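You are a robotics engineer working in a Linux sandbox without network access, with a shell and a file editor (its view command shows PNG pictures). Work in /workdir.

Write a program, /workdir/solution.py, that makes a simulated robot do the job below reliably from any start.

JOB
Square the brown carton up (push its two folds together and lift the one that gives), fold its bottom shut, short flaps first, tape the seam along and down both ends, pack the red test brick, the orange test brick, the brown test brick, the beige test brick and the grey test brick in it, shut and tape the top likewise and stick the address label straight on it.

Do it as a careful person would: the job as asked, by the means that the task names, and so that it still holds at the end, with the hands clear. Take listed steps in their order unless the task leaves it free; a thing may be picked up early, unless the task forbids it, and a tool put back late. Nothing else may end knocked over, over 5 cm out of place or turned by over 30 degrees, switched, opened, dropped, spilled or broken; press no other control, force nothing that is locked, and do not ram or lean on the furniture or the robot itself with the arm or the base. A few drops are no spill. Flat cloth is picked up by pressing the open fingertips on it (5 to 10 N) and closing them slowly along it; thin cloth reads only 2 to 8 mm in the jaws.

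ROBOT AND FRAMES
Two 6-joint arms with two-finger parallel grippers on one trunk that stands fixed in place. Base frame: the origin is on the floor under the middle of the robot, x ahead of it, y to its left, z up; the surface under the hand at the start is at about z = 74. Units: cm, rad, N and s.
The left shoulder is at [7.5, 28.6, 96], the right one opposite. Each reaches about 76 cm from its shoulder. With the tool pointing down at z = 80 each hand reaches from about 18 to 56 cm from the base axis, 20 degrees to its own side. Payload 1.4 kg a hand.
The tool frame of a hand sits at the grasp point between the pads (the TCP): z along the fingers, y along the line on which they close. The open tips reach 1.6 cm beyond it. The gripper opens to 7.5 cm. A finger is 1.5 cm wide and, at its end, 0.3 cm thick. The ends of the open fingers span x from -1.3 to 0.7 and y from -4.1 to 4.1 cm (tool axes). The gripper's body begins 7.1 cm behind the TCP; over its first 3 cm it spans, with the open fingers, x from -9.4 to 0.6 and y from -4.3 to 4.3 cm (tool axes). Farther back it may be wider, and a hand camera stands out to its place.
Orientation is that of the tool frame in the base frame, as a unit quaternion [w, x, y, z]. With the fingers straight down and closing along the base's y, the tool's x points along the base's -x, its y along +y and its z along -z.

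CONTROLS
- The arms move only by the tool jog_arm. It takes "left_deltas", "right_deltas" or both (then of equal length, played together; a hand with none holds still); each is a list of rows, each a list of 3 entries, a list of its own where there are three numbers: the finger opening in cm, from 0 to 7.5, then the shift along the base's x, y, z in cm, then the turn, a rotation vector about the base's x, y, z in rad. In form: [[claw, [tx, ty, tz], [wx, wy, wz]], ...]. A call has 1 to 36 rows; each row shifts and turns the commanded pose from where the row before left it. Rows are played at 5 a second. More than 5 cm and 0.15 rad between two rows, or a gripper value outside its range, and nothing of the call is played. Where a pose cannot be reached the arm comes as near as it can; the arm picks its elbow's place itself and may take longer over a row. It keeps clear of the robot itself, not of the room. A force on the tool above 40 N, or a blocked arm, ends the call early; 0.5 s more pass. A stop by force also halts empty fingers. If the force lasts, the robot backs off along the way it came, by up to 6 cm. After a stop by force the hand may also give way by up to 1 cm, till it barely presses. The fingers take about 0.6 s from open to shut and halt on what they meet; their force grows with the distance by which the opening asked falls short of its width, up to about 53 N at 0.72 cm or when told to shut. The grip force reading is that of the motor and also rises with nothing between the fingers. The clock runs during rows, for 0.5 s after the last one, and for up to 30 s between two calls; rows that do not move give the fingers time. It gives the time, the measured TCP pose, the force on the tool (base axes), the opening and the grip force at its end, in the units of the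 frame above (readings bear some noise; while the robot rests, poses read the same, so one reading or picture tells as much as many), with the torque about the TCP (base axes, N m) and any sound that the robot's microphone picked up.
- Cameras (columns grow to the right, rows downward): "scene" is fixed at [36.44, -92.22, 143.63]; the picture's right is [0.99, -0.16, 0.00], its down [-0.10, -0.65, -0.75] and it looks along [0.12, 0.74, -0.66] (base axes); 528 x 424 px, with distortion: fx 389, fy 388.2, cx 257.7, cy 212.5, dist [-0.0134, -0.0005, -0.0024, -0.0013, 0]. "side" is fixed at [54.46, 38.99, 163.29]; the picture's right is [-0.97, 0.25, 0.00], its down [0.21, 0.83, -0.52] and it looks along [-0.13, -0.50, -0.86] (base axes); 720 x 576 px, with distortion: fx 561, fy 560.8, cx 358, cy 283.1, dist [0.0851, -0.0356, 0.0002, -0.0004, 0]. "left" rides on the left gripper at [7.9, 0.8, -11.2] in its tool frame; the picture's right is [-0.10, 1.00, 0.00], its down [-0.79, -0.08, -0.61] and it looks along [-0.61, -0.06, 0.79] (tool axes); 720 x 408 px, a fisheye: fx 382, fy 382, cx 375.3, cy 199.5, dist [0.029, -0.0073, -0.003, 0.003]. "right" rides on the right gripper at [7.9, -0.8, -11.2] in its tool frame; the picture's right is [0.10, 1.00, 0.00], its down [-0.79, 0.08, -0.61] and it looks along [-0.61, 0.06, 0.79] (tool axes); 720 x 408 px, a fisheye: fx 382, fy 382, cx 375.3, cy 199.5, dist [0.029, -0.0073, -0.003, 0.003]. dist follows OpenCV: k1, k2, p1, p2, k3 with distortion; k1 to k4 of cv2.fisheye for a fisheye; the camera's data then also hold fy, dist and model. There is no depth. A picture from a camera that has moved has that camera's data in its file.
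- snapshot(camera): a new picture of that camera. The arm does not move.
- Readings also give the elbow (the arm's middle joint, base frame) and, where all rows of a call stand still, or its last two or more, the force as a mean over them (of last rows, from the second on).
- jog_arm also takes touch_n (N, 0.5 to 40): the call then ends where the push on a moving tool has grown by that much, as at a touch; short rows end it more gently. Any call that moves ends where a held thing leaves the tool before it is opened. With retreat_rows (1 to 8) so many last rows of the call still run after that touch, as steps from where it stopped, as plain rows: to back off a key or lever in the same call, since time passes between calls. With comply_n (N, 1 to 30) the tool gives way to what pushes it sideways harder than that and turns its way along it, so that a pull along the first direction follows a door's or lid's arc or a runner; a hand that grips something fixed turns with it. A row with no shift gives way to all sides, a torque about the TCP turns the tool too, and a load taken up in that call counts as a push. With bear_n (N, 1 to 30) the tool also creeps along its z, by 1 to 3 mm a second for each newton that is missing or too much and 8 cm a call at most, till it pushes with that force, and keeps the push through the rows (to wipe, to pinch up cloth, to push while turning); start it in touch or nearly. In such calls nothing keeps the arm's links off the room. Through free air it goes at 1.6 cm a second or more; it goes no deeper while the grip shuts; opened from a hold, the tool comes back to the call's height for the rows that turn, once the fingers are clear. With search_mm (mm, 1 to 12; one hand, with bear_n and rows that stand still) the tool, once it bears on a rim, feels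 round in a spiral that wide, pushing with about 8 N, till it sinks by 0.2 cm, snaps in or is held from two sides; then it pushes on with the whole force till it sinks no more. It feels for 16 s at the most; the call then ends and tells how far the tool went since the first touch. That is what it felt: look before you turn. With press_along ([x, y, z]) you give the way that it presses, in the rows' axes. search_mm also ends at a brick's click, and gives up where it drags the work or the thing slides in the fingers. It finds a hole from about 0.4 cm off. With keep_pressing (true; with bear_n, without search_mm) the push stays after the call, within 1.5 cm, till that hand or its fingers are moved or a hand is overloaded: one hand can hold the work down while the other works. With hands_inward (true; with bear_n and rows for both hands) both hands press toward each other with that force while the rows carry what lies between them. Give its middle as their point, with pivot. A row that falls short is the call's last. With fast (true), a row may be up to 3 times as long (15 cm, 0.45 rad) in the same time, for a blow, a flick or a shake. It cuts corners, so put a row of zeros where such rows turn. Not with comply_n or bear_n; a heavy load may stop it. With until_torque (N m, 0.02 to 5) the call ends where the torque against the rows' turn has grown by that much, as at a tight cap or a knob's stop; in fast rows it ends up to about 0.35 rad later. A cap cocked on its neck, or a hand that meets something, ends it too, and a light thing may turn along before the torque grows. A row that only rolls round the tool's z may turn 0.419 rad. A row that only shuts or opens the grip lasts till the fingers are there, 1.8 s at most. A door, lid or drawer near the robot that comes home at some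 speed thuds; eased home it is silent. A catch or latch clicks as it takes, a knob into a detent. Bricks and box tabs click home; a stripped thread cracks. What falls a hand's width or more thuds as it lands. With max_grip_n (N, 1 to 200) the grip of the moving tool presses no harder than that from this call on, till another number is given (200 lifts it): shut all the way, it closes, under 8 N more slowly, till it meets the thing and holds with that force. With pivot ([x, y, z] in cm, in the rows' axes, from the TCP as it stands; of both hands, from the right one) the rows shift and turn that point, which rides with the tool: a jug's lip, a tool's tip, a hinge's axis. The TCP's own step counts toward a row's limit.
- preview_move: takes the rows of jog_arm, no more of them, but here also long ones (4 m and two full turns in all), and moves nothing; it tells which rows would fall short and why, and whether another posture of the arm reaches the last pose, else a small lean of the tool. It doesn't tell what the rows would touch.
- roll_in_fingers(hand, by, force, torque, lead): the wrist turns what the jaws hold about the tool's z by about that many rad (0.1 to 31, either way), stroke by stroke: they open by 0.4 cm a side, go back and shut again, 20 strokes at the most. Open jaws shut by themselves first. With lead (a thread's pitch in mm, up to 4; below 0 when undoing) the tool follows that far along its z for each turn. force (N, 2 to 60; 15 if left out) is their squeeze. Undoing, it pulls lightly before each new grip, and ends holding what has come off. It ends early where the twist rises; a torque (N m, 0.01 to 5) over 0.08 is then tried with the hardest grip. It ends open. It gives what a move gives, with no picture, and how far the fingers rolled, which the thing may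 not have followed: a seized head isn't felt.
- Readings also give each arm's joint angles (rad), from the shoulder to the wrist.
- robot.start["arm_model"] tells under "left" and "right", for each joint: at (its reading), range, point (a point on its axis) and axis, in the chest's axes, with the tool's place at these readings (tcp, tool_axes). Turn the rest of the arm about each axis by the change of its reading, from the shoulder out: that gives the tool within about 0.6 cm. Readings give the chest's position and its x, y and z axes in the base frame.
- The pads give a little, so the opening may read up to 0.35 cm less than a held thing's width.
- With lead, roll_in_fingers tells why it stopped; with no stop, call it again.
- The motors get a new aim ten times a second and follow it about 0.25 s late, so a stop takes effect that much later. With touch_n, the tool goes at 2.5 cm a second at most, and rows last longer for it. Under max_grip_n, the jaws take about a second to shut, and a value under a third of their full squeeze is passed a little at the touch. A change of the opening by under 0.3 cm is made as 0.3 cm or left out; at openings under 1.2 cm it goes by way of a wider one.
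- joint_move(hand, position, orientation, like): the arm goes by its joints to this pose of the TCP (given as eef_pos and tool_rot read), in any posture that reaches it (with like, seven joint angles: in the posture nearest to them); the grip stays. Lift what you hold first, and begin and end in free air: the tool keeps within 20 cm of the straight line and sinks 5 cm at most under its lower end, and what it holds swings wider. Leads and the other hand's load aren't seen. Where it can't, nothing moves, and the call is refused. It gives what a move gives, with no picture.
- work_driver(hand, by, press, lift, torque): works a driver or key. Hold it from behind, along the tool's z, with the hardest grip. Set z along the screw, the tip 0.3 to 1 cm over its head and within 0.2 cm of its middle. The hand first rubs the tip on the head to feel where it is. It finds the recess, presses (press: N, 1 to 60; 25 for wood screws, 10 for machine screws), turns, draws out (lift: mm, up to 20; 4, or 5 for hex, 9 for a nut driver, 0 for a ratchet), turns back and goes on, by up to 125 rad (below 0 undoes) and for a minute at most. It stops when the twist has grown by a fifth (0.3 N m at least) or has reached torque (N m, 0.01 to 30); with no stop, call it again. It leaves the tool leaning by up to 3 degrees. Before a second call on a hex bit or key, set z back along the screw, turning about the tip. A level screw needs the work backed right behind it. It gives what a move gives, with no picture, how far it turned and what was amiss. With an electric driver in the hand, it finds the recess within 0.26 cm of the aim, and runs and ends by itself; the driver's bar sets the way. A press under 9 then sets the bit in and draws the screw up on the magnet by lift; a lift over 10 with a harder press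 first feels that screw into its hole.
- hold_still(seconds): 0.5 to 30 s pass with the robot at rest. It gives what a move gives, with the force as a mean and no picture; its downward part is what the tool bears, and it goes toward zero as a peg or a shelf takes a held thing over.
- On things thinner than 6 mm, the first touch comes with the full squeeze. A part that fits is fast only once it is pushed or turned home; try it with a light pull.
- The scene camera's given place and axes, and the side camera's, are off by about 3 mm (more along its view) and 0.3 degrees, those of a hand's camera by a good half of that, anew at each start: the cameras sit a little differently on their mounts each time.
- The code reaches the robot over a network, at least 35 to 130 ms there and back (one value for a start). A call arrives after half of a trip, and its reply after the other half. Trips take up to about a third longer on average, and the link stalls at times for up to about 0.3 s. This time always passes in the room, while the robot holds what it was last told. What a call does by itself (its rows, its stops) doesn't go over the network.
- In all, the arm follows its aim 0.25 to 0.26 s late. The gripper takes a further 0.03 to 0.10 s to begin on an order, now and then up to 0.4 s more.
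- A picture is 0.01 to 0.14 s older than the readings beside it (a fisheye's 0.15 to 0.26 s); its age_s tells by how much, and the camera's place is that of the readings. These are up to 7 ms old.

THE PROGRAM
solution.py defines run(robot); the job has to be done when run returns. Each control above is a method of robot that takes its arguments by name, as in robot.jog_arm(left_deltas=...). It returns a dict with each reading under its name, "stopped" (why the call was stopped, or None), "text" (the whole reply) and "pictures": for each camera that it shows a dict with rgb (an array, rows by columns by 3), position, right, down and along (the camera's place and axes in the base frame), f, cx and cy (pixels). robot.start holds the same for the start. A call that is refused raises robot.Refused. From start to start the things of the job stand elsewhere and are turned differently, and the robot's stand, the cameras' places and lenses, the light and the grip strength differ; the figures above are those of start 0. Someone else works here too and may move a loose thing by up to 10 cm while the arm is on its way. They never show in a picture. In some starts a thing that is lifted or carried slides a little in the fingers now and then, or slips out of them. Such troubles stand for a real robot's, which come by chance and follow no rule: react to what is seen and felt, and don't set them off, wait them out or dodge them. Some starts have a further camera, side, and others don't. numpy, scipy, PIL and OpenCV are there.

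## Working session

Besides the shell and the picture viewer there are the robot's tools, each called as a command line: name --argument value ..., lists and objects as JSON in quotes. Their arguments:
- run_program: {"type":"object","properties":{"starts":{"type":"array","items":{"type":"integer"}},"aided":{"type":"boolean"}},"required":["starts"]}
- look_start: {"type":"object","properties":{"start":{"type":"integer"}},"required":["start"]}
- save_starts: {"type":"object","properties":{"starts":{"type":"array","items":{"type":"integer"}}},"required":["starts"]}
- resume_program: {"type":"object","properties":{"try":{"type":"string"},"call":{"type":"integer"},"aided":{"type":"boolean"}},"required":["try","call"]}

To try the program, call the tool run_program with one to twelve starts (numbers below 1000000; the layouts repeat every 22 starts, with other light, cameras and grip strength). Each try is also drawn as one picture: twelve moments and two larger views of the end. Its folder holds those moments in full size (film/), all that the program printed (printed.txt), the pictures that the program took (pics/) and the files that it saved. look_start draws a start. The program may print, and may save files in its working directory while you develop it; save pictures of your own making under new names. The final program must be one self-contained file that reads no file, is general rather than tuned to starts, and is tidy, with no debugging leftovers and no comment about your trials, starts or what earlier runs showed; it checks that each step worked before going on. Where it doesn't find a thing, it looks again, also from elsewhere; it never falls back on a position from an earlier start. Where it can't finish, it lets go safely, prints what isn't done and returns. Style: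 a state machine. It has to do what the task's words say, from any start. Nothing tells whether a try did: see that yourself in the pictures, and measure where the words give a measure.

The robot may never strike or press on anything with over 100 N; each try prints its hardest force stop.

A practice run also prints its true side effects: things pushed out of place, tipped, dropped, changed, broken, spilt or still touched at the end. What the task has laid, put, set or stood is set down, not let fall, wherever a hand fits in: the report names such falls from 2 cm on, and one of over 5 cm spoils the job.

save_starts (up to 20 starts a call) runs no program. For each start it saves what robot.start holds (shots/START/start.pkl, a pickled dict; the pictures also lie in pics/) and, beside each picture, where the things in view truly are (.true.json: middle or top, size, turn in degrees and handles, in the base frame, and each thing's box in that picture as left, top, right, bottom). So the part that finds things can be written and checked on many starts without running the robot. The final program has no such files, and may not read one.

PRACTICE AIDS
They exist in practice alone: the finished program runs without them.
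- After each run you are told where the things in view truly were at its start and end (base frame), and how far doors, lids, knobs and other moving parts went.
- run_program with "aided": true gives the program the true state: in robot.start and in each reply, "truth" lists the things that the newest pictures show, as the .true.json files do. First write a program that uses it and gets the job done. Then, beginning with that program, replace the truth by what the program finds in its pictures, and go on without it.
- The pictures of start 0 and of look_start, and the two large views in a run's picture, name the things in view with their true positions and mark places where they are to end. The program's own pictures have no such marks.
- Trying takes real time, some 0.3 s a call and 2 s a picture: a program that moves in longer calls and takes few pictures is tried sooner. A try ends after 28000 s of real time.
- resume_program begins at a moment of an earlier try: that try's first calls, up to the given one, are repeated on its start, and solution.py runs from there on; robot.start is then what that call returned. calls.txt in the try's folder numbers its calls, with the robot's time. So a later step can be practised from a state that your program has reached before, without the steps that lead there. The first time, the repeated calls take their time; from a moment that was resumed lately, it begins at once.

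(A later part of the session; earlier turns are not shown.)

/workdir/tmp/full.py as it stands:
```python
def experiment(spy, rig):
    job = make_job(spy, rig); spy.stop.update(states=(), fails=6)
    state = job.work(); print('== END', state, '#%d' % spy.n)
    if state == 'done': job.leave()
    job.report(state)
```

```bash
cd /workdir && cat src/f_gun.py src/k_label.py
```

```text
GUN_WEIGHT = 5.0
WORK = Pose((-19.3, 3.2, -0.4), frame(turn(Y, -15) @ -Z, X))  # the grip for taping, with the camera towards the roller
CARRY = [Pose((-20.3, 3.2, -0.4), frame(turn(Y, -tilt) @ -Z, -X)) for tilt in (20, 30, 42)]  # grips for moving the gun
PARKING = ((43, -60, 30), (41, -66, 20), (48, -72, 0), (48, -78, -10))  # the first two suit both kinds of grip


class Gun(Bench):
    """Picking the tape gun up and laying it down, always with the right hand."""

    def with_gun(self, gun):
        """The command under which the hand carries the gun at a pose."""
        return ARMS["right"].lean(gun * self.gun_grip, GUN_WEIGHT * Z, gun(BALANCE))

    def holds_gun(self):
        return 1.6 < self.rig.width("right") < 3.4 and self.rig.claw["right"] == 0

    def reach(self, grip, *places):
        """The least margin of the arm's joints for a grip on the gun lying at these places."""
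        return ARMS["right"].margin(*((gun_lying(*place) * grip).shifted(rise * Z) for place in places for rise in (0, 7)))

    def take_gun(self, grip, rise=3.0):
        rig = self.rig

        def hold():
            return gun_lying(*self.gun.numbers) * grip

        if not self.approach("right", self.gun, lambda: hold().shifted(7 * Z), 6):
            raise Setback("the tape gun was not where it had been", "seek_gun")
        if self.gun_home is None:
            self.gun_home = self.gun.numbers.copy()
        rig.move(right=[hold().shifted(3.5 * Z), hold()], speed=1.5, rest=2)
        rig.grip("right", 0)
        self.gun_grip, lying = grip, gun_lying(*self.gun.numbers)
        self.loads["right"] = [(grip.inv() * pose, prism) for pose, prism in GUN]
        if self.holds_gun():
            rig.move(right=[self.with_gun(lying), self.with_gun(lying.shifted(rise * Z))], speed=1)
        self.check_gun()

    def check_gun(self):
        if not self.holds_gun():
            self.rig.grip("right", 6)
            self.gun_grip, self.loads["right"] = None, []
            self.rig.move(right=self.rig.aim["right"].shifted(8 * Z))
            raise Setback("the tape gun is not in the hand", "seek_gun")

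    def lay_gun(self, place):
        rig, lying = self.rig, gun_lying(*place)
        self.travel("right", self.with_gun(lying.shifted(3 * Z)))
        self.check_gun()
        rig.settle(right=lying.shifted(3 * Z) * self.gun_grip)
        rig.move(right=[self.with_gun(lying.shifted(0.3 * Z)), lying * self.gun_grip], speed=0.7, rest=2)
        rig.grip("right", 6)
        self.gun_grip, self.loads["right"] = None, []
        rig.move(right=rig.aim["right"].shifted(7 * Z), speed=2, rest=2)
        self.gun.numbers = vec(*place)
        if not self.look(self.gun, "right"):
            raise Setback("the tape gun is not where it was laid", "seek_gun")

    def move_gun(self, place):
        if not self.gun_grip:
            self.take_gun(max(CARRY, key=lambda grip: min(self.reach(grip, self.gun.numbers, place), 20)))
        self.lay_gun(place)

    def return_gun(self):
        """Lays the gun back where it lay at first, or just beside that place if the carton now stands too near."""
        blocks = blocks_of(self.carton.parts())

        def merit(place):
            hands = [arm_balls("right", gun_lying(*place) * grip, 6) for grip in CARRY]
            room = clearance(np.vstack([body_points(gun_shape(place)), *hands]), blocks)
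            return min(room, 1.5) - np.linalg.norm((place - self.gun_home) * (0.4, 0.4, 0.07))

        place = max((self.gun_home + (x, y, yaw) for x in (0, -1.5, 1.5) for y in (0, -1.5, -3) for yaw in (0, 8, 16)), key=merit)
        self.note("gun home %s %.1f" % (place - self.gun_home, merit(place)))
        self.move_gun(place)
        if np.greater(on_table(self.gun.numbers).gap(on_table(self.gun_home)), (3.6 + 0.2 * self.tries, 22)).any():
            raise Setback("the tape gun is not back at its place")


LABEL_LENGTH, BITE = 11.4, 1.4  # BITE is how far the fingertips take the label's free edge
LABEL_ACROSS = 3.6  # the label's middle from the seam
LABEL_THIRD = slab((0, LABEL_LENGTH / 3), (-3.8, 3.8), (-0.02, 0.02), "white", 0.6)


def label_grip(side, skew, aside, dip=0.0, rise=0.0):
    """The tool in the label's frame, with one finger under its near edge; side is where the camera goes."""
    return tip(heading(skew, dip, side * (turn(Z, skew) @ Y)), (BITE - LABEL_LENGTH / 2, aside, rise))


def held_label(hand, grip, numbers):
    """The label in the fingers: slid and turned in their plane by three numbers, sagging sideways by a fourth and bent by two more."""
    pinch = Pose((BITE - LABEL_LENGTH / 2 + numbers[0], grip[2] + numbers[1], 0), turn(Z, numbers[2]) @ turn(X, numbers[3]))
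    poses = [hand * label_grip(*grip).inv() * pinch * Pose((-BITE, -grip[2], 0))]
    for bend in numbers[4:]:
        poses.append(poses[-1] * Pose(LABEL_LENGTH / 3 * X, turn(Y, bend)))
    return [(pose, LABEL_THIRD) for pose in poses]


def stuck_label(numbers):
    return [(on_table(numbers, WALL + 2 * BOARD), LABEL)]


class Labelling(Packing):
    """The left hand peels the label off its feeder and lays it on the carton, and the right one rubs it down."""

    def label_place(self, along):
        """The label's frame on the far top flap, with its pinched end to the left."""
        return self.box * level((LABEL_ACROSS, along, BOARD), -90)

    def label_way(self):
        """The grip with which the left hand can both peel the label and lay it, and where along the seam it goes."""
        feeder, blocks = on_table(self.label.numbers, LABEL_HEIGHT), self.surroundings()

        def merit(way):
            *grip, along = way
            pinch, laid = feeder * label_grip(*grip, 18), self.label_place(along) * label_grip(*grip, 22, 0.8)
            poses = pinch, pinch * Pose(-4 * Z), pinch.shifted(feeder.R @ vec(-9.5, 0, 3)), laid, laid.shifted(7 * Z)
            worth = ARMS["left"].margin(*poses) / 10
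            if worth > 0:
                balls = np.vstack([arm_balls("left", pose, 3)[-40:] for pose in poses[:3]])
                worth = min(worth, ease("left", *poses) / 8, clearance(balls, blocks) / 1.5, 1)
            return 2 * worth - abs(grip[1]) / 100 - abs(grip[2]) / 25 - along / 20

        way = max(((side, skew, aside, along) for side in (1, -1) for skew in range(-60, 31, 10)
                   for aside in (0, -2.3 * np.sign(skew)) for along in (0, 2, 4)), key=merit)
        self.note("label way %s %.2f" % (np.round(way, 1), merit(way)))
        return way[:3], way[3]

    def fetch_label(self):
        rig = self.rig
        self.check_place()
        self.label_grip, self.label_along = grip, _ = self.label_way()

        def pinch():
            return on_table(self.label.numbers, LABEL_HEIGHT) * label_grip(*grip, 18)

        if not self.approach("left", self.label, lambda: (pinch() * Pose(-6 * Z)).shifted(2.5 * Z), 3.2, cameras=("left", "scene")):
            raise Setback("the label was not where it had been", "seek_label")
        rig.move(left=pinch() * Pose(-3 * Z), speed=1)
        rig.settle(left=pinch() * Pose(-3 * Z))
        rig.move(left=pinch(), speed=0.6, rest=2)
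        self.note("at label", ["left"])
        rig.grip("left", 0)
        back = -on_table(self.label.numbers).R[:, 0]
        rig.move(left=[pinch().shifted(far * back + rise * Z) for far, rise in ((2.5, 0.4), (9.5, 3), (11, 9))], speed=0.7, rest=3)
        self.loads["left"] = held_label(Pose(), grip, (0, 0, 0, 0, 14, 6))
        if not self.find_held_label():
            rig.grip("left", 3.2)
            self.loads["left"] = []
            raise Setback("the label is not in the fingers", "seek_label")

    def find_held_label(self):
        """How the label sits in the left hand, or None if it isn't there."""
        shape, shots, fits = partial(held_label, self.rig.pose("left"), self.label_grip), self.eyes.shoot("scene", "right"), []
        for yaw, sag in itertools.product((0, -10, 10), (0, -9, 9)):
            fits.append(Thing(shape, (0, 0, yaw, 5 * self.label_grip[2] + sag, 14, 6), (0.6, 0.6, 8, 12, 10, 10)))
            self.eyes.fit(fits[-1:], shots, (2.0, 1.5, 1.2, 0.8, 0.5, 0.3))
        label = max(fits, key=lambda fit: fit.matched ** 2 / max(fit.seen, 1))
        self.note("held label %s %d/%d" % (label.numbers, label.matched, label.seen))
        return label if label.sure(20, 0.45) else None

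    def rubber(self, across, along, height=0.0, push=0.0):
        """The right fingertips on the label, at a place from its middle."""
        return self.at("right", heading(20, 58), (LABEL_ACROSS + across, self.label_along + along, BOARD + height), (0, 0, -push))

    def stick_label(self):
        """Lets the label's drooping end touch first and lays the rest down; the right hand holds it while the left lets go."""
        rig, slid = self.rig, np.zeros(3)

        def laid(height, short=0.0, dip=22):
            off = Pose((BITE - LABEL_LENGTH / 2, self.label_grip[2], 0))
            place = self.label_place(self.label_along) * (off * level((*slid[:2], 0), slid[2]) * off.inv()).inv()
            return place * Pose(short * X) * label_grip(*self.label_grip, dip, height)

        for _ in range(2):
            self.ready({"left": 0, "right": OPEN}, lambda: {"left": laid(9, 1.5, 12), "right": VIEW_CARTON["right"]}, anywhere=True)
            label = self.find_held_label()
            if not label:
                self.loads["left"] = []
                raise Setback("the label has been lost", "seek_label")
            slid, before = label.numbers[:3] if label.sure(35, 0.68) else slid, slid
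            if np.abs((slid - before) / (1, 1, 4)).max() < 1:
                break
        rig.move(left=[laid(6.5, 1.2, 12), laid(3.5, 0.5, 16), laid(0.9)], speed=0.5, spin=3, rest=2)
        self.note("laid", ["scene", "left"])
        self.loads["left"] = []
        self.travel("right", self.rubber(0, -3.8, 4), 0)
        rig.move(right=[self.rubber(0, -3.8, 0.8), self.rubber(0, -3.8, push=6), self.rubber(0, -2, push=6)], speed=0.6, rest=2)
        rig.grip("left", 1.5)
        self.note("opened", ["scene"])
        rig.move(left=[laid(0.9, -3), laid(4, -8)], speed=0.7)
        self.note("left off", ["scene"])
        self.travel("left", ASIDE["left"], OPEN)

    def rub_label(self):
        """Strokes the label down along its middle and both its sides, then looks whether it lies straight."""
        rig = self.rig
        for across, start in ((0, -2), (-2.6, -2), (2.6, -2)):
            rig.move(right=[self.rubber(across, start, 1), self.rubber(across, start, push=6)], speed=1)
            rig.move(right=[self.rubber(across, along, push=6) for along in (-4.9, 5)], speed=0.8, rest=2)
            rig.move(right=self.rubber(across, 5, 1.5), speed=1.5)
        self.inspect()
        place = self.label_place(self.label_along)
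        label = Thing(stuck_label, (*place.p[:2], yaw_of(place)))
        if not self.look(label, "scene", *HANDS, wide=5):
            raise Setback("the label is not seen on the carton", "seek_label")
        self.note("label on top %s" % np.round([*self.box.inv()(on_table(label.numbers).p)[:2], wrap(label.numbers[2] - yaw_of(place), 180)], 1))
```

```bash
cd /workdir && cat src/i_tape.py
```

```text
TAIL = 5.8  # how far the roller goes down each end wall
END = LENGTH / 2 + ROLLER
VIEW_END = Pose((46, -64, 99), heading(20, 35) @ turn(Z, -20))  # from here the right hand's camera sees the right end wall


def held_gun(hand, grip, numbers):
    """The gun in the hand, shifted and turned there by six numbers."""
    return [(hand * nudge(numbers) * grip.inv() * pose, part) for pose, part in GUN]


class Taping(Folding):
    """Taping the seam from the right end wall to the left one, while the left hand holds the carton."""

    def stage_gun(self):
        """Lays the gun where the grip for taping is within reach."""
        if self.reach(WORK, self.gun.numbers) < 4:
            room = blocks_of(self.carton.parts())
            self.move_gun(next((p for p in PARKING[:2] if clearance(body_points(gun_shape(p)), room) > 9), PARKING[1]))

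    def gun_at(self, along, height, slope):
        """The gun with its roller at a point over the seam; slope is the handle's, 90 when upright."""
        nose = -(turn(X, slope) @ Y)
        return self.box * Pose((0, along, height), np.column_stack([nose, np.cross(-X, nose), -X]))

    def roller(self, along, height, slope, force=(0, 0)):
        """The command with which the roller presses there, along the seam and upward."""
        gun, arm = self.gun_at(along, height, slope), ARMS["right"]
        return arm.lean(arm.lean(gun * self.gun_grip, self.box.R @ vec(0, *force), gun.p), GUN_WEIGHT * Z, gun(BALANCE))

    def roller_place(self):
        return (self.box.inv() * self.rig.pose("right") * self.gun_grip.inv()).p

    def roll(self, *steps, speed=0.5, **left):
        """Takes the roller through places, each with its slope and force."""
        stops = self.rig.stops
        ran = self.rig.move(right=[self.roller(*step) for step in steps], speed=speed, spin=3, rest=2, **left)
        self.note("roll %s -> %s rips %d" % (np.round(steps[-1][:3], 1), self.roller_place().round(1), self.rig.heard["rip"]), roller=True)
        if not ran or self.rig.stops > stops or not self.holds_gun():
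            raise Setback("the taping was stopped", "seek_carton")

    def give_way(self, side):
        """Takes the carton to have slid as far as the roller, which presses on an end wall, has got."""
        slid = self.roller_place()[1] - side * (END - 0.5)
        self.carton.numbers[:2] += slid * self.box.R[:2, 1]
        if abs(slid) > 3.5:
            raise Setback("the carton slid away under the roller", "seek_carton")

    def sight_gun(self, *place):
        """Holds the roller in free air at a place, and finds how the gun truly sits in the hand and where the carton is."""
        rig, before = self.rig, self.box
        rig.settle(right=self.gun_at(*place) * self.gun_grip)
        gun = Thing(partial(held_gun, rig.pose("right"), self.gun_grip), np.zeros(6), (0.8, 0.7, 0.5, 2, 4, 2))
        shots = self.eyes.shoot("scene", *HANDS)
        self.eyes.fit([gun], shots, (2.0, 1.5, 1.0, 0.6, 0.4), others=self.carton.parts())
        if not self.eyes.refind(self.carton, shots, 40, gun.parts(), unfold=False) or np.greater(before.gap(self.box), (3, 8)).any():
            raise Setback("the carton was not where it had been", "seek_carton")
        self.eyes.fit([gun, self.carton], shots, (0.5, 0.3), loose=3)
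        self.note("gun fit %s %d/%d" % (gun.numbers, gun.matched, gun.seen))
        if gun.sure(30):
            self.gun_grip = self.gun_grip * nudge(gun.numbers).inv()

    def fetch_gun(self):
        if not self.gun_grip:
            self.take_gun(WORK)
        self.travel("right", self.roller(-END - 5, 2, 95))
        self.check_gun()
        self.sight_gun(-END - 5, 2, 95)

    def tape_right_end(self):
        """Presses the tape's end on the wall, against the left hand's push, and rolls up to the edge. The tape is heard
        to come off the roll; if it is not, the roller goes down again and presses harder."""
        roll, heard = self.roll, self.rig.heard
        for force in (7, 9):
            roll((-END - 2, -TAIL, 107), speed=1.5)
            roll((-END, -TAIL, 107), (-END, -TAIL, 107, (2.5, 0)), (-END, -TAIL, 107, (force, 0)),
                 left=[self.bearing((0, -push, -11)) for push in (2.5, 3.5, force - 1)], speed=0.7)
            self.give_way(-1)
            roll((-END, -TAIL + 0.4, 107, (force, 0)), (-END, -2.5, 107, (force, 0.5)), speed=0.4)
            top = -0.6 + np.clip(-2.5 - self.roller_place()[2], 0, 1.2)
            roll((-END, top, 107, (force, 0.5)), speed=0.4)
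            roll((-END, top, 105, (0.5, 0)), left=self.bearing((0, -2, -11)), speed=1)
            if heard["rip"] >= 2:
                return

    def hold(self, back, height, push=0.0):
        """The left fingertips over the far flap, beside the gun's path; back takes them towards the corner."""
        return self.at("left", heading(-131, 12) @ turn(Z, -50), (5 + back / 5, 5.5 + back, height + 0.9), (0, 0, -push))

    def tape_first_third(self):
        """Tapes so much of the top that the flaps stay shut, and moves the left hand out of the gun's way."""
        rig, roll = self.rig, self.roll
        roll((-END - 0.3, 3.2, 98), (-11.1, 3.2, 88), (-11.1, 2.6, 86), speed=0.8)
        rig.settle(right=self.gun_at(-11.1, 2.6, 86) * self.gun_grip)
        roll((-11.1, 1.37, 86), (-11.1, 1.37, 86, (0, -3)))
        if self.roller_place()[2] < 0.4:
            raise Setback("the roller missed the top", "seek_carton")
        roll((-11.1, 1.37, 86, (0, -8)), (-2, 1.37, 78, (0.5, -8)), speed=0.6)
        back = 1.5 if ARMS["left"].margin(self.hold(1.5, 0)) > 15 else 3
        rig.move(left=[self.at_corner(0, 0), self.at_corner(1.5, 1.5), self.at_corner(2, 6)], claws={"left": CORNER + 0.8}, speed=1.5, rest=0)
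        rig.move(left=[self.hold(5, 5), self.hold(back, 2.5)], claws={"left": 0}, speed=1.5, rest=2)
        rig.settle(left=self.hold(back, 2.5))
        rig.move(left=self.hold(back, 0, 3), speed=0.8, rest=2)
        self.bear_down(self.hold(back, 0), 0, 0, -20)

    def tape_top(self):
        """Lifts the roller, sets it on the seam afresh and rolls on to the left edge."""
        self.roll((-2, 1.37, 78), (-2.5, 2.8, 78), speed=1)
        self.sight_gun(-2.5, 2.8, 78)
        self.roll((-3.5, 2.6, 78), (-3.5, 1.37, 78), (-3.5, 1.37, 78, (0, -8)), speed=0.8)
        self.roll((4, 1.37, 60, (0.5, -8)), (9, 1.37, 48, (0.4, -7)), (11.4, 1.37, 42, (0.3, -6)), speed=0.6)

    def tape_left_end(self):
        """Rolls down the left wall. Only the weight of the left hand holds the carton, so the push starts light."""
        roll, heard = self.roll, self.rig.heard
        roll((11.4, 1.8, 42), (END + 1.2, 1.6, 40), speed=0.8)
        self.sight_gun(END + 1.2, 1.6, 40)
        heard.clear()
        for force in (5.5, 7):
            roll((END + 0.7, -1.5, 40), speed=1)
            roll((END, -1.5, 40), (END, -1.5, 40, (-2.5, 0)), (END, -1.7, 40, (-force, -0.3)), left=[self.bearing((0, push, -20)) for push in (0, 2, 5)])
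            self.give_way(1)
            roll((END, -TAIL, 40, (-force, -0.3)), speed=0.4)
            self.give_way(1)
            if heard["rip"] >= 2:
                return
            roll((END + 0.7, -TAIL, 40), left=self.bearing((0, 0, -20)), speed=1)

    def cut_tape(self):
        """Tilts the blade into the tape, lets the carton go and draws the gun away."""
        rig, roll = self.rig, self.roll
        for slope in (50, 58):
            if not rig.heard["snap"]:
                roll((END, -TAIL, slope, (-3, 0)), speed=1)
        roll((END + 0.7, -TAIL, 45), left=self.bearing((0, 0, -6)), speed=1)
        rig.move(left=[self.rest, self.rest.shifted(3 * Z)], speed=1)
        rig.move(left=[self.hold(6, 6), self.at("left", heading(-110, 20), (14, 26, 12)), Pose((44, 22, 100), heading(-70, 25))])
        self.holding = False
        roll((END + 1.5, -TAIL, 62), (END + 6, -TAIL + 1, 70), speed=0.8)
        roll((END + 6, 9, 65), speed=1.5)

    def draw_gun_back(self):
        """Takes the roller off the carton, so that it does not shove it once the left hand lets go."""
        (_, along, height), gun = self.roller_place(), self.rig.pose("right") * self.gun_grip.inv()
        out = self.box.R @ (4 * Z if height > 0.3 else 4 * np.sign(along) * Y)
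        self.rig.move(right=[self.with_gun(gun), self.with_gun(gun.shifted(out))], speed=1.5)

    def tape(self):
        if not self.holding:
            return "shut_flaps"
        self.fetch_gun()
        self.rig.heard.clear()
        try:
            self.tape_right_end()
            self.tape_first_third()
            self.tape_top()
            self.tape_left_end()
            self.cut_tape()
        except Setback:
            self.draw_gun_back()
            raise
        self.note("rips %s" % self.rig.heard)

    def stow_gun(self):
        """Lays the gun down again where it was taken from."""
        if self.gun_grip:
            self.lay_gun(self.gun.numbers)

    def tape_seen(self, shots, along, height, normal):
        """How much more orange the seam's line is at a place than the card on both sides of it, in the best picture of it."""
        points = self.box(np.array([[(v, along, height) for v in row] for row in ((-1.2, -0.4, 0.4, 1.2), (-6, -4.5, 4.5, 6))]))
        steps = []
        for shot in shots:
            pixels = shot.project(points)
            if unit(shot.pose.p - points[0, 1]) @ self.box.R @ normal > 0.2 and shot.sample(shot.free, pixels).min() > 0.99:
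                warmth = shot.sample(shot.features, pixels)[..., 1:].sum(-1)
                steps.append(np.median(warmth[0]) - np.median(warmth[1]))
        return max(steps, default=np.inf)

    def check_tape(self):
        """Looks whether the tape runs along the whole seam and down both ends."""
        self.carton.numbers[4:] = 90
        self.travel("right", VIEW_END, OPEN)
        self.rig.wait(0.5)
        shots = self.eyes.shoot("right")
        shots += self.inspect()
        self.eyes.fit([self.carton], shots)
        ends = [self.tape_seen(shots, side * LENGTH / 2, height, side * Y) for side in (-1, 1) for height in (-1.3, -2.3, -3.3)]
        top = [self.tape_seen(shots, along, BOARD / 2, Z) for along in np.linspace(-10.5, 10.5, 11)]
        self.note("tape seen %s %s" % (np.round(ends, 2), np.round(top, 2)))
        if min(ends + top) < 0.1 and self.tries < 2:
            raise Setback("the tape has not taken everywhere", "shut_flaps")
        self.seams += 1
        return "fetch_label" if self.upright else "lay_over"
```

```bash
cd /workdir && cp -r src tmp/src_ctx20 && dev/final tmp/final_try.py && python3 -m pyflakes tmp/final_try.py 2>&1 | head; dev/x < <(sed 's/fails=6/fails=12/' tmp/full.py)
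```

```text
built tmp/final_try.py 2379 lines
python3.13: No module named pyflakes
built e81
```

run_program --starts '[281,283,287,302]' --aided true

```text
start 281: the program ran to its end; ended at 1454 s after 646 calls; force stops 0; side effects: none; picture: runs/082_start281/film.png
truly, at the start (base frame, cm): brown carton middle [48.4, -13.6, 74.2], turned -71.0 degrees; test brick middle [61.1, 32.3, 75.6], turned 88.0 degrees; brown carton inside top [44.2, -15.1, 82.8], turned -71.0 degrees; test brick middle [38.6, 10.4, 75.6], turned -9.0 degrees; test brick middle [49.1, 8.0, 75.6], turned -82.0 degrees; test brick middle [45.0, 31.7, 75.6], turned 88.0 degrees; test brick middle [53.9, 19.7, 75.6], turned 26.0 degrees; address label middle [66.4, 12.6, 81.5], turned -84.0 degrees; brown carton left bottom flap middle [38.7, -13.3, 74.9], turned to 0.0 degrees (shut 90.0, open 0.0); brown carton front bottom flap middle [39.5, -16.7, 74.2], turned to 0.0 degrees (shut 90.0, open 0.0); brown carton left wall middle [47.2, -10.3, 74.9], turned to 2.0 degrees (shut 90.0, open 0.0); brown carton left top flap middle [55.7, -7.4, 74.9], turned to 0.0 degrees (shut 90.0, open 0.0); brown carton back bottom flap middle [45.0, -32.8, 75.2], turned to 0.0 degrees (shut 90.0, open 0.0); brown carton front top flap middle [57.2, -10.6, 74.2], turned to 0.0 degrees (shut 90.0, open 0.0); brown carton right bottom flap middle [46.6, -36.0, 74.5], turned to -0.0 degrees (shut 90.0, open 0.0); brown carton back wall middle [53.9, -29.7, 75.2], turned to 178.0 degrees (shut 90.0, open 0.0)
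truly, at the end (base frame, cm): brown carton middle [51.5, -19.1, 79.2], turned -56.0 degrees; test brick middle [52.7, -25.5, 76.3], turned 120.0 degrees; brown carton inside top [44.3, -24.0, 74.8], turned -56.0 degrees; test brick middle [48.8, -28.5, 76.3], turned -60.0 degrees; test brick middle [44.1, -30.9, 76.3], turned -57.0 degrees; test brick middle [40.4, -21.9, 76.3], turned 123.0 degrees; address label middle [46.8, -21.5, 84.5], turned -146.0 degrees; brown carton back top flap middle [40.9, -26.7, 84.3], turned to 90.0 degrees (shut 90.0, open 0.0); brown carton back wall middle [37.3, -29.1, 79.2], turned to 91.1 degrees (shut 90.0, open 0.0); brown carton right top flap middle [48.8, -30.6, 83.9], turned to 90.0 degrees (shut 90.0, open 0.0); brown carton right wall middle [51.3, -34.2, 79.2], turned to 88.9 degrees (shut 90.0, open 0.0); brown carton front top flap middle [47.9, -21.5, 84.3], turned to 90.2 degrees (shut 90.0, open 0.0); brown carton left top flap middle [40.0, -17.6, 83.9], turned to 90.0 degrees (shut 90.0, open 0.0); brown carton back bottom flap middle [40.9, -26.7, 74.2], turned to 90.0 degrees (shut 90.0, open 0.0); brown carton right bottom flap middle [48.8, -30.6, 74.5], turned to 89.7 degrees (shut 90.0, open 0.0); brown carton left wall middle [37.5, -14.1, 79.2], turned to 88.9 degrees (shut 90.0, open 0.0)
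truly, parts that move: brown carton left bottom flap turns from 90 (shut) to 0 (open) degrees: 0 at the start, 0 to 155.9 on the way, 89.7 at the end; brown carton front bottom flap turns from 90 (shut) to 0 (open) degrees: 0 at the start, -4.2 to 90.5 on the way, 90 at the end; brown carton left wall turns from 90 (shut) to 0 (open) degrees: 2 at the start, 2 to 105 on the way, 88.9 at the end; brown carton left top flap turns from 90 (shut) to 0 (open) degrees: 0 at the start, 0 to 133.2 on the way, 90 at the end; brown carton back bottom flap turns from 90 (shut) to 0 (open) degrees: 0 at the start, -17.5 to 90.3 on the way, 90 at the end; brown carton front top flap turns from 90 (shut) to 0 (open) degrees: 0 at the start, -14.4 to 90.3 on the way, 90.2 at the end; brown carton right bottom flap turns from 90 (shut) to 0 (open) degrees: -0 at the start, -1.6 to 153.5 on the way, 89.7 at the end; brown carton back wall turns from 90 (shut) to 0 (open) degrees: 178 at the start, 45 to 178 on the way, 91.1 at the end

start 283: the program ran to its end; ended at 1464 s after 664 calls; force stops 0; side effects: none; picture: runs/082_start283/film.png
truly, at the start (base frame, cm): brown carton middle [52.3, -23.2, 74.2], turned -95.0 degrees; test brick middle [42.8, -0.4, 75.6], turned -4.0 degrees; brown carton inside top [47.8, -22.9, 82.8], turned -95.0 degrees; test brick middle [51.2, 7.9, 75.6], turned 32.0 degrees; test brick middle [52.5, -2.6, 75.6], turned 93.0 degrees; test brick middle [42.9, 23.7, 75.6], turned -92.0 degrees; test brick middle [55.6, 21.6, 75.6], turned -159.0 degrees; address label middle [66.7, -1.0, 81.5], turned -80.0 degrees; brown carton left bottom flap middle [43.6, -19.0, 74.9], turned to 0.0 degrees (shut 90.0, open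 0.0); brown carton front bottom flap middle [42.9, -22.4, 74.2], turned to 0.0 degrees (shut 90.0, open 0.0); brown carton left wall middle [52.6, -19.7, 74.9], turned to 2.0 degrees (shut 90.0, open 0.0); brown carton back bottom flap middle [41.4, -39.3, 75.2], turned to 0.0 degrees (shut 90.0, open 0.0); brown carton right bottom flap middle [41.5, -42.9, 74.5], turned to -0.0 degrees (shut 90.0, open 0.0); brown carton back wall middle [50.8, -40.2, 75.2], turned to 178.0 degrees (shut 90.0, open 0.0); brown carton left top flap middle [61.5, -20.5, 74.9], turned to 0.0 degrees (shut 90.0, open 0.0); brown carton front top flap middle [61.6, -24.1, 74.2], turned to 0.0 degrees (shut 90.0, open 0.0)
truly, at the end (base frame, cm): brown carton middle [51.4, -20.0, 79.2], turned -59.0 degrees; test brick middle [52.4, -26.2, 76.3], turned -60.0 degrees; brown carton inside top [44.0, -24.5, 74.8], turned -59.0 degrees; test brick middle [47.8, -28.6, 76.3], turned -60.0 degrees; test brick middle [43.4, -31.2, 76.3], turned -60.0 degrees; test brick middle [46.0, -18.8, 76.3], turned -64.0 degrees; test brick middle [40.2, -22.2, 76.3], turned -61.0 degrees; address label middle [47.7, -21.2, 84.5], turned -148.0 degrees; brown carton back top flap middle [40.4, -27.1, 84.3], turned to 89.8 degrees (shut 90.0, open 0.0); brown carton right top flap middle [48.1, -31.4, 83.9], turned to 90.0 degrees (shut 90.0, open 0.0); brown carton back wall middle [36.7, -29.3, 79.2], turned to 91.2 degrees (shut 90.0, open 0.0); brown carton right wall middle [50.4, -35.1, 79.2], turned to 88.8 degrees (shut 90.0, open 0.0); brown carton front top flap middle [47.7, -22.3, 84.3], turned to 90.2 degrees (shut 90.0, open 0.0); brown carton left top flap middle [40.1, -17.9, 83.9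], turned to 90.0 degrees (shut 90.0, open 0.0); brown carton back bottom flap middle [40.4, -27.1, 74.2], turned to 90.0 degrees (shut 90.0, open 0.0); brown carton left wall middle [37.8, -14.2, 79.2], turned to 88.8 degrees (shut 90.0, open 0.0)
truly, parts that move: brown carton left bottom flap turns from 90 (shut) to 0 (open) degrees: 0 at the start, 0 to 156.6 on the way, 89.7 at the end; brown carton front bottom flap turns from 90 (shut) to 0 (open) degrees: 0 at the start, -2.6 to 90.4 on the way, 90 at the end; brown carton left wall turns from 90 (shut) to 0 (open) degrees: 2 at the start, 2 to 108.7 on the way, 88.8 at the end; brown carton back bottom flap turns from 90 (shut) to 0 (open) degrees: 0 at the start, -10 to 90.3 on the way, 90 at the end; brown carton right bottom flap turns from 90 (shut) to 0 (open) degrees: -0 at the start, -1.1 to 142.2 on the way, 89.7 at the end; brown carton back wall turns from 90 (shut) to 0 (open) degrees: 178 at the start, 45 to 178 on the way, 91.2 at the end; brown carton left top flap turns from 90 (shut) to 0 (open) degrees: 0 at the start, 0 to 133.2 on the way, 90 at the end; brown carton front top flap turns from 90 (shut) to 0 (open) degrees: 0 at the start, -17.1 to 90.3 on the way, 90.2 at the end

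start 287: the program ran to its end; ended at 1598 s after 704 calls; force stops 0; side effects: none; picture: runs/082_start287/film.png
truly, at the start (base frame, cm): test brick middle [37.0, 13.1, 75.6], turned 171.0 degrees; brown carton inside top [47.5, -6.5, 82.8], turned -90.0 degrees; test brick middle [59.9, 32.8, 75.6], turned 168.0 degrees; test brick middle [44.4, 38.2, 75.6], turned 119.0 degrees; test brick middle [41.0, 29.0, 75.6], turned 2.0 degrees; test brick middle [52.0, 10.1, 75.6], turned -156.0 degrees; address label middle [63.5, 18.0, 81.5], turned -90.0 degrees; brown carton left bottom flap middle [43.0, -3.0, 74.9], turned to 0.0 degrees (shut 90.0, open 0.0); brown carton front bottom flap middle [42.6, -6.5, 74.2], turned to 0.0 degrees (shut 90.0, open 0.0); brown carton left wall middle [52.0, -3.0, 74.9], turned to 2.0 degrees (shut 90.0, open 0.0); brown carton back bottom flap middle [42.6, -23.5, 75.2], turned to 0.0 degrees (shut 90.0, open 0.0); brown carton back wall middle [52.0, -23.5, 75.2], turned to 178.0 degrees (shut 90.0, open 0.0); brown carton left top flap middle [61.0, -3.0, 74.9], turned to 0.0 degrees (shut 90.0, open 0.0); brown carton front top flap middle [61.4, -6.5, 74.2], turned to 0.0 degrees (shut 90.0, open 0.0); brown carton right wall middle [52.0, -27.0, 74.5], turned to 2.0 degrees (shut 90.0, open 0.0); label feeder middle [66.1, 18.0, 77.7], turned -90.0 degrees
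truly, at the end (base frame, cm): brown carton middle [50.6, -20.7, 79.2], turned -59.0 degrees; test brick middle [51.3, -27.4, 76.3], turned 114.0 degrees; brown carton inside top [43.1, -25.2, 74.8], turned -59.0 degrees; test brick middle [47.2, -29.8, 76.3], turned 117.0 degrees; test brick middle [42.5, -32.0, 76.3], turned -61.0 degrees; test brick middle [44.7, -19.7, 76.3], turned -60.0 degrees; test brick middle [39.4, -22.5, 76.3], turned 119.0 degrees; address label middle [46.6, -23.1, 84.5], turned -150.0 degrees; brown carton back top flap middle [39.5, -27.7, 84.3], turned to 89.9 degrees (shut 90.0, open 0.0); brown carton right top flap middle [47.1, -32.1, 83.9], turned to 90.0 degrees (shut 90.0, open 0.0); brown carton back wall middle [35.8, -29.9, 79.2], turned to 91.2 degrees (shut 90.0, open 0.0); brown carton right wall middle [49.4, -35.8, 79.2], turned to 88.8 degrees (shut 90.0, open 0.0); red tape gun middle [52.7, -49.0, 76.9], turned 10.0 degrees; brown carton front top flap middle [46.8, -22.9, 84.3], turned to 90.3 degrees (shut 90.0, open 0.0); brown carton left wall middle [36.9, -14.8, 79.2], turned to 88.8 degrees (shut 90.0, open 0.0); brown carton left top flap middle [39.2, -18.5, 83.9], turned to 90.0 degrees (shut 90.0, open 0.0)
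truly, parts that move: brown carton left bottom flap turns from 90 (shut) to 0 (open) degrees: 0 at the start, 0 to 154.2 on the way, 89.7 at the end; brown carton front bottom flap turns from 90 (shut) to 0 (open) degrees: 0 at the start, -3.8 to 90.5 on the way, 90 at the end; brown carton left wall turns from 90 (shut) to 0 (open) degrees: 2 at the start, 2 to 135 on the way, 88.8 at the end; brown carton back bottom flap turns from 90 (shut) to 0 (open) degrees: 0 at the start, -8.1 to 90.4 on the way, 90 at the end; brown carton back wall turns from 90 (shut) to 0 (open) degrees: 178 at the start, 45 to 178 on the way, 91.2 at the end; brown carton left top flap turns from 90 (shut) to 0 (open) degrees: 0 at the start, 0 to 133.2 on the way, 90 at the end; brown carton front top flap turns from 90 (shut) to 0 (open) degrees: 0 at the start, -14.8 to 90.3 on the way, 90.3 at the end; brown carton right wall turns from 90 (shut) to 0 (open) degrees: 2 at the start, 2 to 135 on the way, 88.8 at the end

start 302: the program ran to its end; ended at 530 s after 261 calls; force stops 0; side effects: none; picture: runs/082_start302/film.png
truly, at the start (base frame, cm): brown carton middle [45.1, -23.4, 74.2], turned -77.0 degrees; test brick middle [37.1, 27.7, 75.6], turned -15.0 degrees; brown carton inside top [40.7, -24.4, 82.8], turned -77.0 degrees; test brick middle [40.3, 5.7, 75.6], turned -17.0 degrees; test brick middle [28.6, -3.7, 75.6], turned 31.0 degrees; test brick middle [34.7, 14.3, 75.6], turned -9.0 degrees; test brick middle [47.9, 17.0, 75.6], turned -171.0 degrees; address label middle [54.4, 1.0, 81.5], turned -111.0 degrees; brown carton left bottom flap middle [35.5, -22.0, 74.9], turned to 0.0 degrees (shut 90.0, open 0.0); brown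 carton front bottom flap middle [36.0, -25.5, 74.2], turned to 0.0 degrees (shut 90.0, open 0.0); brown carton left wall middle [44.3, -19.9, 74.9], turned to 2.0 degrees (shut 90.0, open 0.0); brown carton left top flap middle [53.0, -17.9, 74.9], turned to 0.0 degrees (shut 90.0, open 0.0); brown carton front top flap middle [54.2, -21.2, 74.2], turned to 0.0 degrees (shut 90.0, open 0.0); brown carton back bottom flap middle [39.9, -42.1, 75.2], turned to 0.0 degrees (shut 90.0, open 0.0); brown carton back wall middle [49.0, -39.9, 75.2], turned to 178.0 degrees (shut 90.0, open 0.0); label feeder middle [56.8, 0.0, 77.7], turned -111.0 degrees
truly, at the end (base frame, cm): brown carton middle [47.4, -37.9, 74.2], turned -61.0 degrees; test brick middle [37.1, 27.7, 75.6], turned -15.0 degrees; brown carton inside top [43.5, -40.0, 82.8], turned -61.0 degrees; test brick middle [40.3, 5.7, 75.6], turned -17.0 degrees; test brick middle [28.6, -3.7, 75.6], turned 31.0 degrees; test brick middle [34.7, 14.3, 75.6], turned -9.0 degrees; test brick middle [47.9, 17.0, 75.6], turned -171.0 degrees; address label middle [54.4, 1.0, 81.5], turned -111.0 degrees; brown carton right bottom flap middle [49.4, -60.2, 74.5], turned to 0.5 degrees (shut 90.0, open 0.0); brown carton back bottom flap middle [47.4, -57.3, 75.2], turned to -0.3 degrees (shut 90.0, open 0.0); brown carton right wall middle [57.3, -55.9, 74.5], turned to 2.0 degrees (shut 90.0, open 0.0); brown carton back wall middle [55.6, -52.8, 75.2], turned to 178.0 degrees (shut 90.0, open 0.0); brown carton left bottom flap middle [37.9, -39.1, 74.9], turned to -0.4 degrees (shut 90.0, open 0.0); brown carton left wall middle [45.7, -34.8, 74.9], turned to 2.0 degrees (shut 90.0, open 0.0); brown carton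 right top flap middle [65.2, -51.5, 74.5], turned to 0.1 degrees (shut 90.0, open 0.0); brown carton back top flap middle [63.8, -48.3, 75.2], turned to -0.5 degrees (shut 90.0, open 0.0)
truly, parts that move: brown carton left bottom flap turns from 90 (shut) to 0 (open) degrees: 0 at the start, -0.6 to 0 on the way, -0.4 at the end; brown carton front bottom flap turns from 90 (shut) to 0 (open) degrees: 0 at the start, 0 to 0.8 on the way, 0.6 at the end; brown carton left wall turns from 90 (shut) to 0 (open) degrees: 2 at the start, 2 to 74.9 on the way, 2 at the end; brown carton left top flap turns from 90 (shut) to 0 (open) degrees: 0 at the start, 0 to 0 on the way, 0 at the end; brown carton front top flap turns from 90 (shut) to 0 (open) degrees: 0 at the start, 0 to 0 on the way, 0 at the end; brown carton back bottom flap turns from 90 (shut) to 0 (open) degrees: 0 at the start, -0.8 to 0 on the way, -0.3 at the end; brown carton back wall turns from 90 (shut) to 0 (open) degrees: 178 at the start, 105.1 to 178 on the way, 178 at the end; brown carton right bottom flap turns from 90 (shut) to 0 (open) degrees: -0 at the start, -0 to 1.1 on the way, 0.5 at the end
```

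```bash
cd /workdir && dev/ol 082_start302 220 | head -150
```

```text
== survey t0 from #0 real 0 cpu 1
   cal left [-0.5  0.4  0.1  2.2 -1.8 -0.7 -0.4 -0.4  0.3]
   cal right [-0.2  0.4  0.  -5.9  2.  -3.2 -0.1 -0.6 -0.1]
== clear_gun t26 from #20 real 97 cpu 26
   look [(24, 'right')] gun_shape True 59/69 [ 53.1 -61.3  -5.7] moved [-0.4 -0.2 -0. ]
   look [(33, 'right')] gun_shape True 55/73 [ 48.4 -78.4 -10.1] moved [ 0.4 -0.4 -0.1]
== slide_carton t74 from #33 real 160 cpu 27
   look [(37, 'right')] flat_shape True 72/77 [ 44.8 -24.8  13.3] moved [-0.  -0.2  0.2]
   TRUE #37 route 1.5 to [ 44.   -34.    13.14] carton [45.1, -23.4, 74.2] yaw -77.0 tilt 0
   look [(41, 'right'), (42, 'scene')] flat_shape True 143/147 [ 44.8 -34.1  14.6] moved [ 0.8 -0.1  1.4]
== open_carton t92 from #42 real 187 cpu 28
   look [(47, 'left'), (48, 'right')] tube_shape True 123/152 [ 44.4 -34.3  14.4   1.6] moved [-0.4 -0.2 -0.1]
   TRUE #53 th 1 carton [45.3, -33.8, 74.6] yaw -67.0 tilt 2
   TRUE #54 th 9 carton [45.1, -31.5, 74.6] yaw -69.0 tilt 2
   TRUE #55 th 42 carton [45.7, -34.5, 74.6] yaw -69.0 tilt 2
   TRUE #55 closer 11.4 carton [45.7, -34.5, 74.6] yaw -69.0 tilt 2
   TRUE #56 th 1 carton [46.3, -37.7, 74.6] yaw -64.0 tilt 2
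open_carton: the carton did not open
== open_carton t137 from #60 real 251 cpu 30
   look [(65, 'left'), (66, 'right')] tube_shape True 149/162 [ 46.7 -39.5  25.2   3. ] moved [ 2.3 -5.2 10.8]
   look [(71, 'left'), (72, 'right')] tube_shape True 87/130 [ 46.2 -39.1  24.8   4.2] moved [-0.5  0.4 -0.4]
open_carton: the carton has been moved
== slide_carton t157 from #74 real 283 cpu 35
   look [(78, 'right')] flat_shape True 72/74 [ 46.  -39.   25.6] moved [-0.2  0.1  0.8]
   TRUE #78 route 1.5 to [ 42.  -28.   24.8] carton [46.3, -37.4, 74.2] yaw -64.0 tilt 0
   look [(82, 'right'), (83, 'scene')] flat_shape True 203/209 [ 43.1 -29.   21.6] moved [ 1.1 -1.  -3.3]
== open_carton t175 from #83 real 307 cpu 36
#86 t184 jog l p[ 35.9 -14.8  84.3] F[ 1. -0.  1.] w7.47 | r p[ 53.6 -53.3  87.6] F[-0.  1.  2.] w7.50 stopped in row 3 (right hand): the arm was blocked; the commanded pose is now the measured one
   look [(88, 'left'), (89, 'right')] tube_shape True 144/147 [ 43.2 -29.5  20.5   2.3] moved [ 0.  -0.5 -1. ]
   TRUE #94 th 2 carton [40.8, -28.9, 74.6] yaw -54.0 tilt 2
   TRUE #95 th 10 carton [40.9, -28.9, 74.6] yaw -54.0 tilt 2
   TRUE #96 th 42 carton [41.0, -31.5, 74.2] yaw -53.0 tilt 0
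   TRUE #96 closer 9.2 carton [41.0, -31.5, 74.2] yaw -53.0 tilt 0
   TRUE #97 th 2 carton [42.2, -33.4, 74.3] yaw -52.0 tilt 0
open_carton: the carton did not open
== open_carton t219 from #101 real 362 cpu 37
   look [(106, 'left'), (107, 'right')] tube_shape True 133/160 [ 41.7 -34.5  37.8   0.1] moved [-1.5 -5.  17.3]
   look [(112, 'left'), (113, 'right')] tube_shape True 121/152 [ 44.3 -36.3  38.6   2.6] moved [ 2.7 -1.8  0.8]
   look [(118, 'left'), (119, 'right')] tube_shape True 92/125 [ 41.9 -34.6  37.4   5.3] moved [-2.5  1.7 -1.3]
open_carton: the carton was not where it had been
== seek_carton t248 from #121 real 409 cpu 45
#123 t257 jog r p[ 31.4 -47.5 102.4] F[-2.  4. -6.] w7.50 stopped in row 13 (right hand): the arm was blocked; the commanded pose is now the measured one
   look [(126, 'scene'), (127, 'left'), (128, 'right')] tube_shape True 257/265 [ 42.2 -35.3  38.3   3.1] moved [ 0.3 -0.7  0.9]
   look [(126, 'scene'), (127, 'left'), (128, 'right')] tube_shape True 258/265 [ 42.2 -35.3  38.3   3.1] moved [ 0.3 -0.7  0.9]
   look [(126, 'scene'), (127, 'left'), (128, 'right')] tube_shape True 259/265 [ 42.2 -35.3  38.3   3.1] moved [ 0.3 -0.7  0.9]
== slide_carton t259 from #128 real 429 cpu 48
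   look [(132, 'right')] flat_shape True 70/73 [ 41.8 -34.6  38.4] moved [-0.3  0.7  0.1]
   TRUE #132 route 1.5 to [ 42.   -20.    38.32] carton [42.1, -33.3, 74.2] yaw -52.0 tilt 0
   look [(136, 'right'), (137, 'scene')] flat_shape True 165/178 [ 42.9 -21.7  26.5] moved [  0.9  -1.7 -11.8]
slide_carton: the carton did not slide to its place
== slide_carton t280 from #137 real 457 cpu 50
   look [(141, 'right')] flat_shape True 73/74 [ 42.9 -21.8  26.2] moved [ 0.  -0.1 -0.3]
   TRUE #141 route 1.5 to [ 42.   -28.    26.49] carton [43.1, -20.4, 74.2] yaw -64.0 tilt 0
   look [(145, 'right'), (146, 'scene')] flat_shape True 170/172 [ 41.8 -28.3  27.6] moved [-0.2 -0.3  1.1]
== open_carton t296 from #146 real 481 cpu 51
   look [(151, 'left'), (152, 'right')] tube_shape True 146/148 [ 42.1 -29.1  27.2   3.5] moved [ 0.3 -0.8 -0.3]
   TRUE #157 th 3 carton [41.9, -26.5, 74.2] yaw -63.0 tilt 0
   TRUE #158 th 11 carton [42.0, -26.4, 74.8] yaw -63.0 tilt 2
   TRUE #159 th 42 lw 36
   TRUE #159 closer 3.1 lw 36
   TRUE #160 th 77 lw 75; carton [42.3, -26.5, 74.3] yaw -62.0 tilt 1
   TRUE #161 th 35 lw 29
== square t336 from #162 real 537 cpu 52
   look [(167, 'left'), (168, 'right')] tube_shape True 155/163 [ 42.8 -29.3  27.4  18.8] moved [ 0.7 -0.2  0.2]
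   TRUE #173 th 90 carton [43.3, -28.5, 74.2] yaw -62.0 tilt 0
   TRUE #176 over carton [42.2, -26.9, 74.2] yaw -63.0 tilt 0
   look [(178, 'left'), (179, 'scene')] tube_shape True 255/258 [ 42.  -28.1  26.6   1.8] moved [-0.8  1.3 -0.9]
   TRUE #179 rest [ 42.   -28.06  26.56   1.83] carton [42.2, -26.9, 74.2] yaw -63.0 tilt 0
square: the carton does not stay square
== square t376 from #179 real 590 cpu 54
   look [(184, 'left'), (185, 'right')] tube_shape True 151/153 [ 42.3 -28.9  26.6   3.3] moved [ 0.3 -0.8  0.1]
square: the carton lies flat
== open_carton t387 from #185 real 604 cpu 55
   look [(190, 'left'), (191, 'right')] tube_shape True 120/151 [ 44.4 -30.3  28.4   3.2] moved [ 2.1 -1.4  1.7]
   look [(196, 'left'), (197, 'right')] tube_shape True 94/136 [ 41.8 -28.1  26.9   3.3] moved [-2.6  2.2 -1.4]
   look [(202, 'left'), (203, 'right')] tube_shape True 124/157 [ 42.9 -28.4  26.3   5.9] moved [ 1.2 -0.3 -0.6]
   TRUE #208 th 5 carton [40.9, -27.3, 74.6] yaw -56.0 tilt 2
   TRUE #209 th 13 carton [40.9, -27.3, 74.6] yaw -56.0 tilt 2
   TRUE #210 th 42 lw 5
   TRUE #210 closer 9.4 lw 5
   TRUE #211 th 5 carton [44.1, -34.2, 74.2] yaw -59.0 tilt 0
open_carton: the carton did not open
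== open_carton t441 from #215 real 685 cpu 62
   look [(220, 'left'), (221, 'right')] tube_shape True 138/146 [ 44.2 -36.1  30.9   3. ] moved [ 1.3 -7.7  4.5]
   look [(226, 'left'), (227, 'right')] tube_shape True 135/138 [ 43.8 -36.5  30.4   3.9] moved [-0.4 -0.4 -0.5]
   TRUE #232 th 3 carton [43.9, -33.9, 74.6] yaw -59.0 tilt 2
   TRUE #233 th 11 carton [44.0, -33.9, 74.6] yaw -58.0 tilt 2
   TRUE #234 th 42 carton [45.7, -36.7, 74.4] yaw -58.0 tilt 1
   TRUE #234 closer 8.6 carton [45.7, -36.7, 74.4] yaw -58.0 tilt 1
   TRUE #235 th 3 carton [46.0, -37.7, 74.2] yaw -57.0 tilt 0
open_carton: the carton did not open
== open_carton t490 from #239 real 759 cpu 68
   look [(244, 'left'), (245, 'right')] tube_shape True 107/147 [ 45.1 -38.6  33.   -0.5] moved [ 1.3 -2.2  2.6]
   look [(250, 'left'), (251, 'right')] tube_shape True 134/136 [ 45.5 -39.8  32.5   2.8] moved [ 0.3 -1.2 -0.5]
   TRUE #256 th 2 carton [45.8, -37.1, 74.6] yaw -59.0 tilt 2
#257 t524 jog l p[ 36.6 -29.   77.5] F[-0. -2. 12.] w0.00 | r p[ 59.8 -63.   75.4] F[ 3. -6. -3.] w0.00 stopped in row 9 (right hand): the arm was blocked (hand on something outside); the commanded pose is now the measur
open_carton: the hands were stopped at the folds
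== END open_carton #261
Gave up at open_carton. Not done: squaring the carton up, shutting and taping the bottom, packing the red brick, packing the orange brick, packing the brown brick, packing the beige brick, packing the grey brick, shuttin
```

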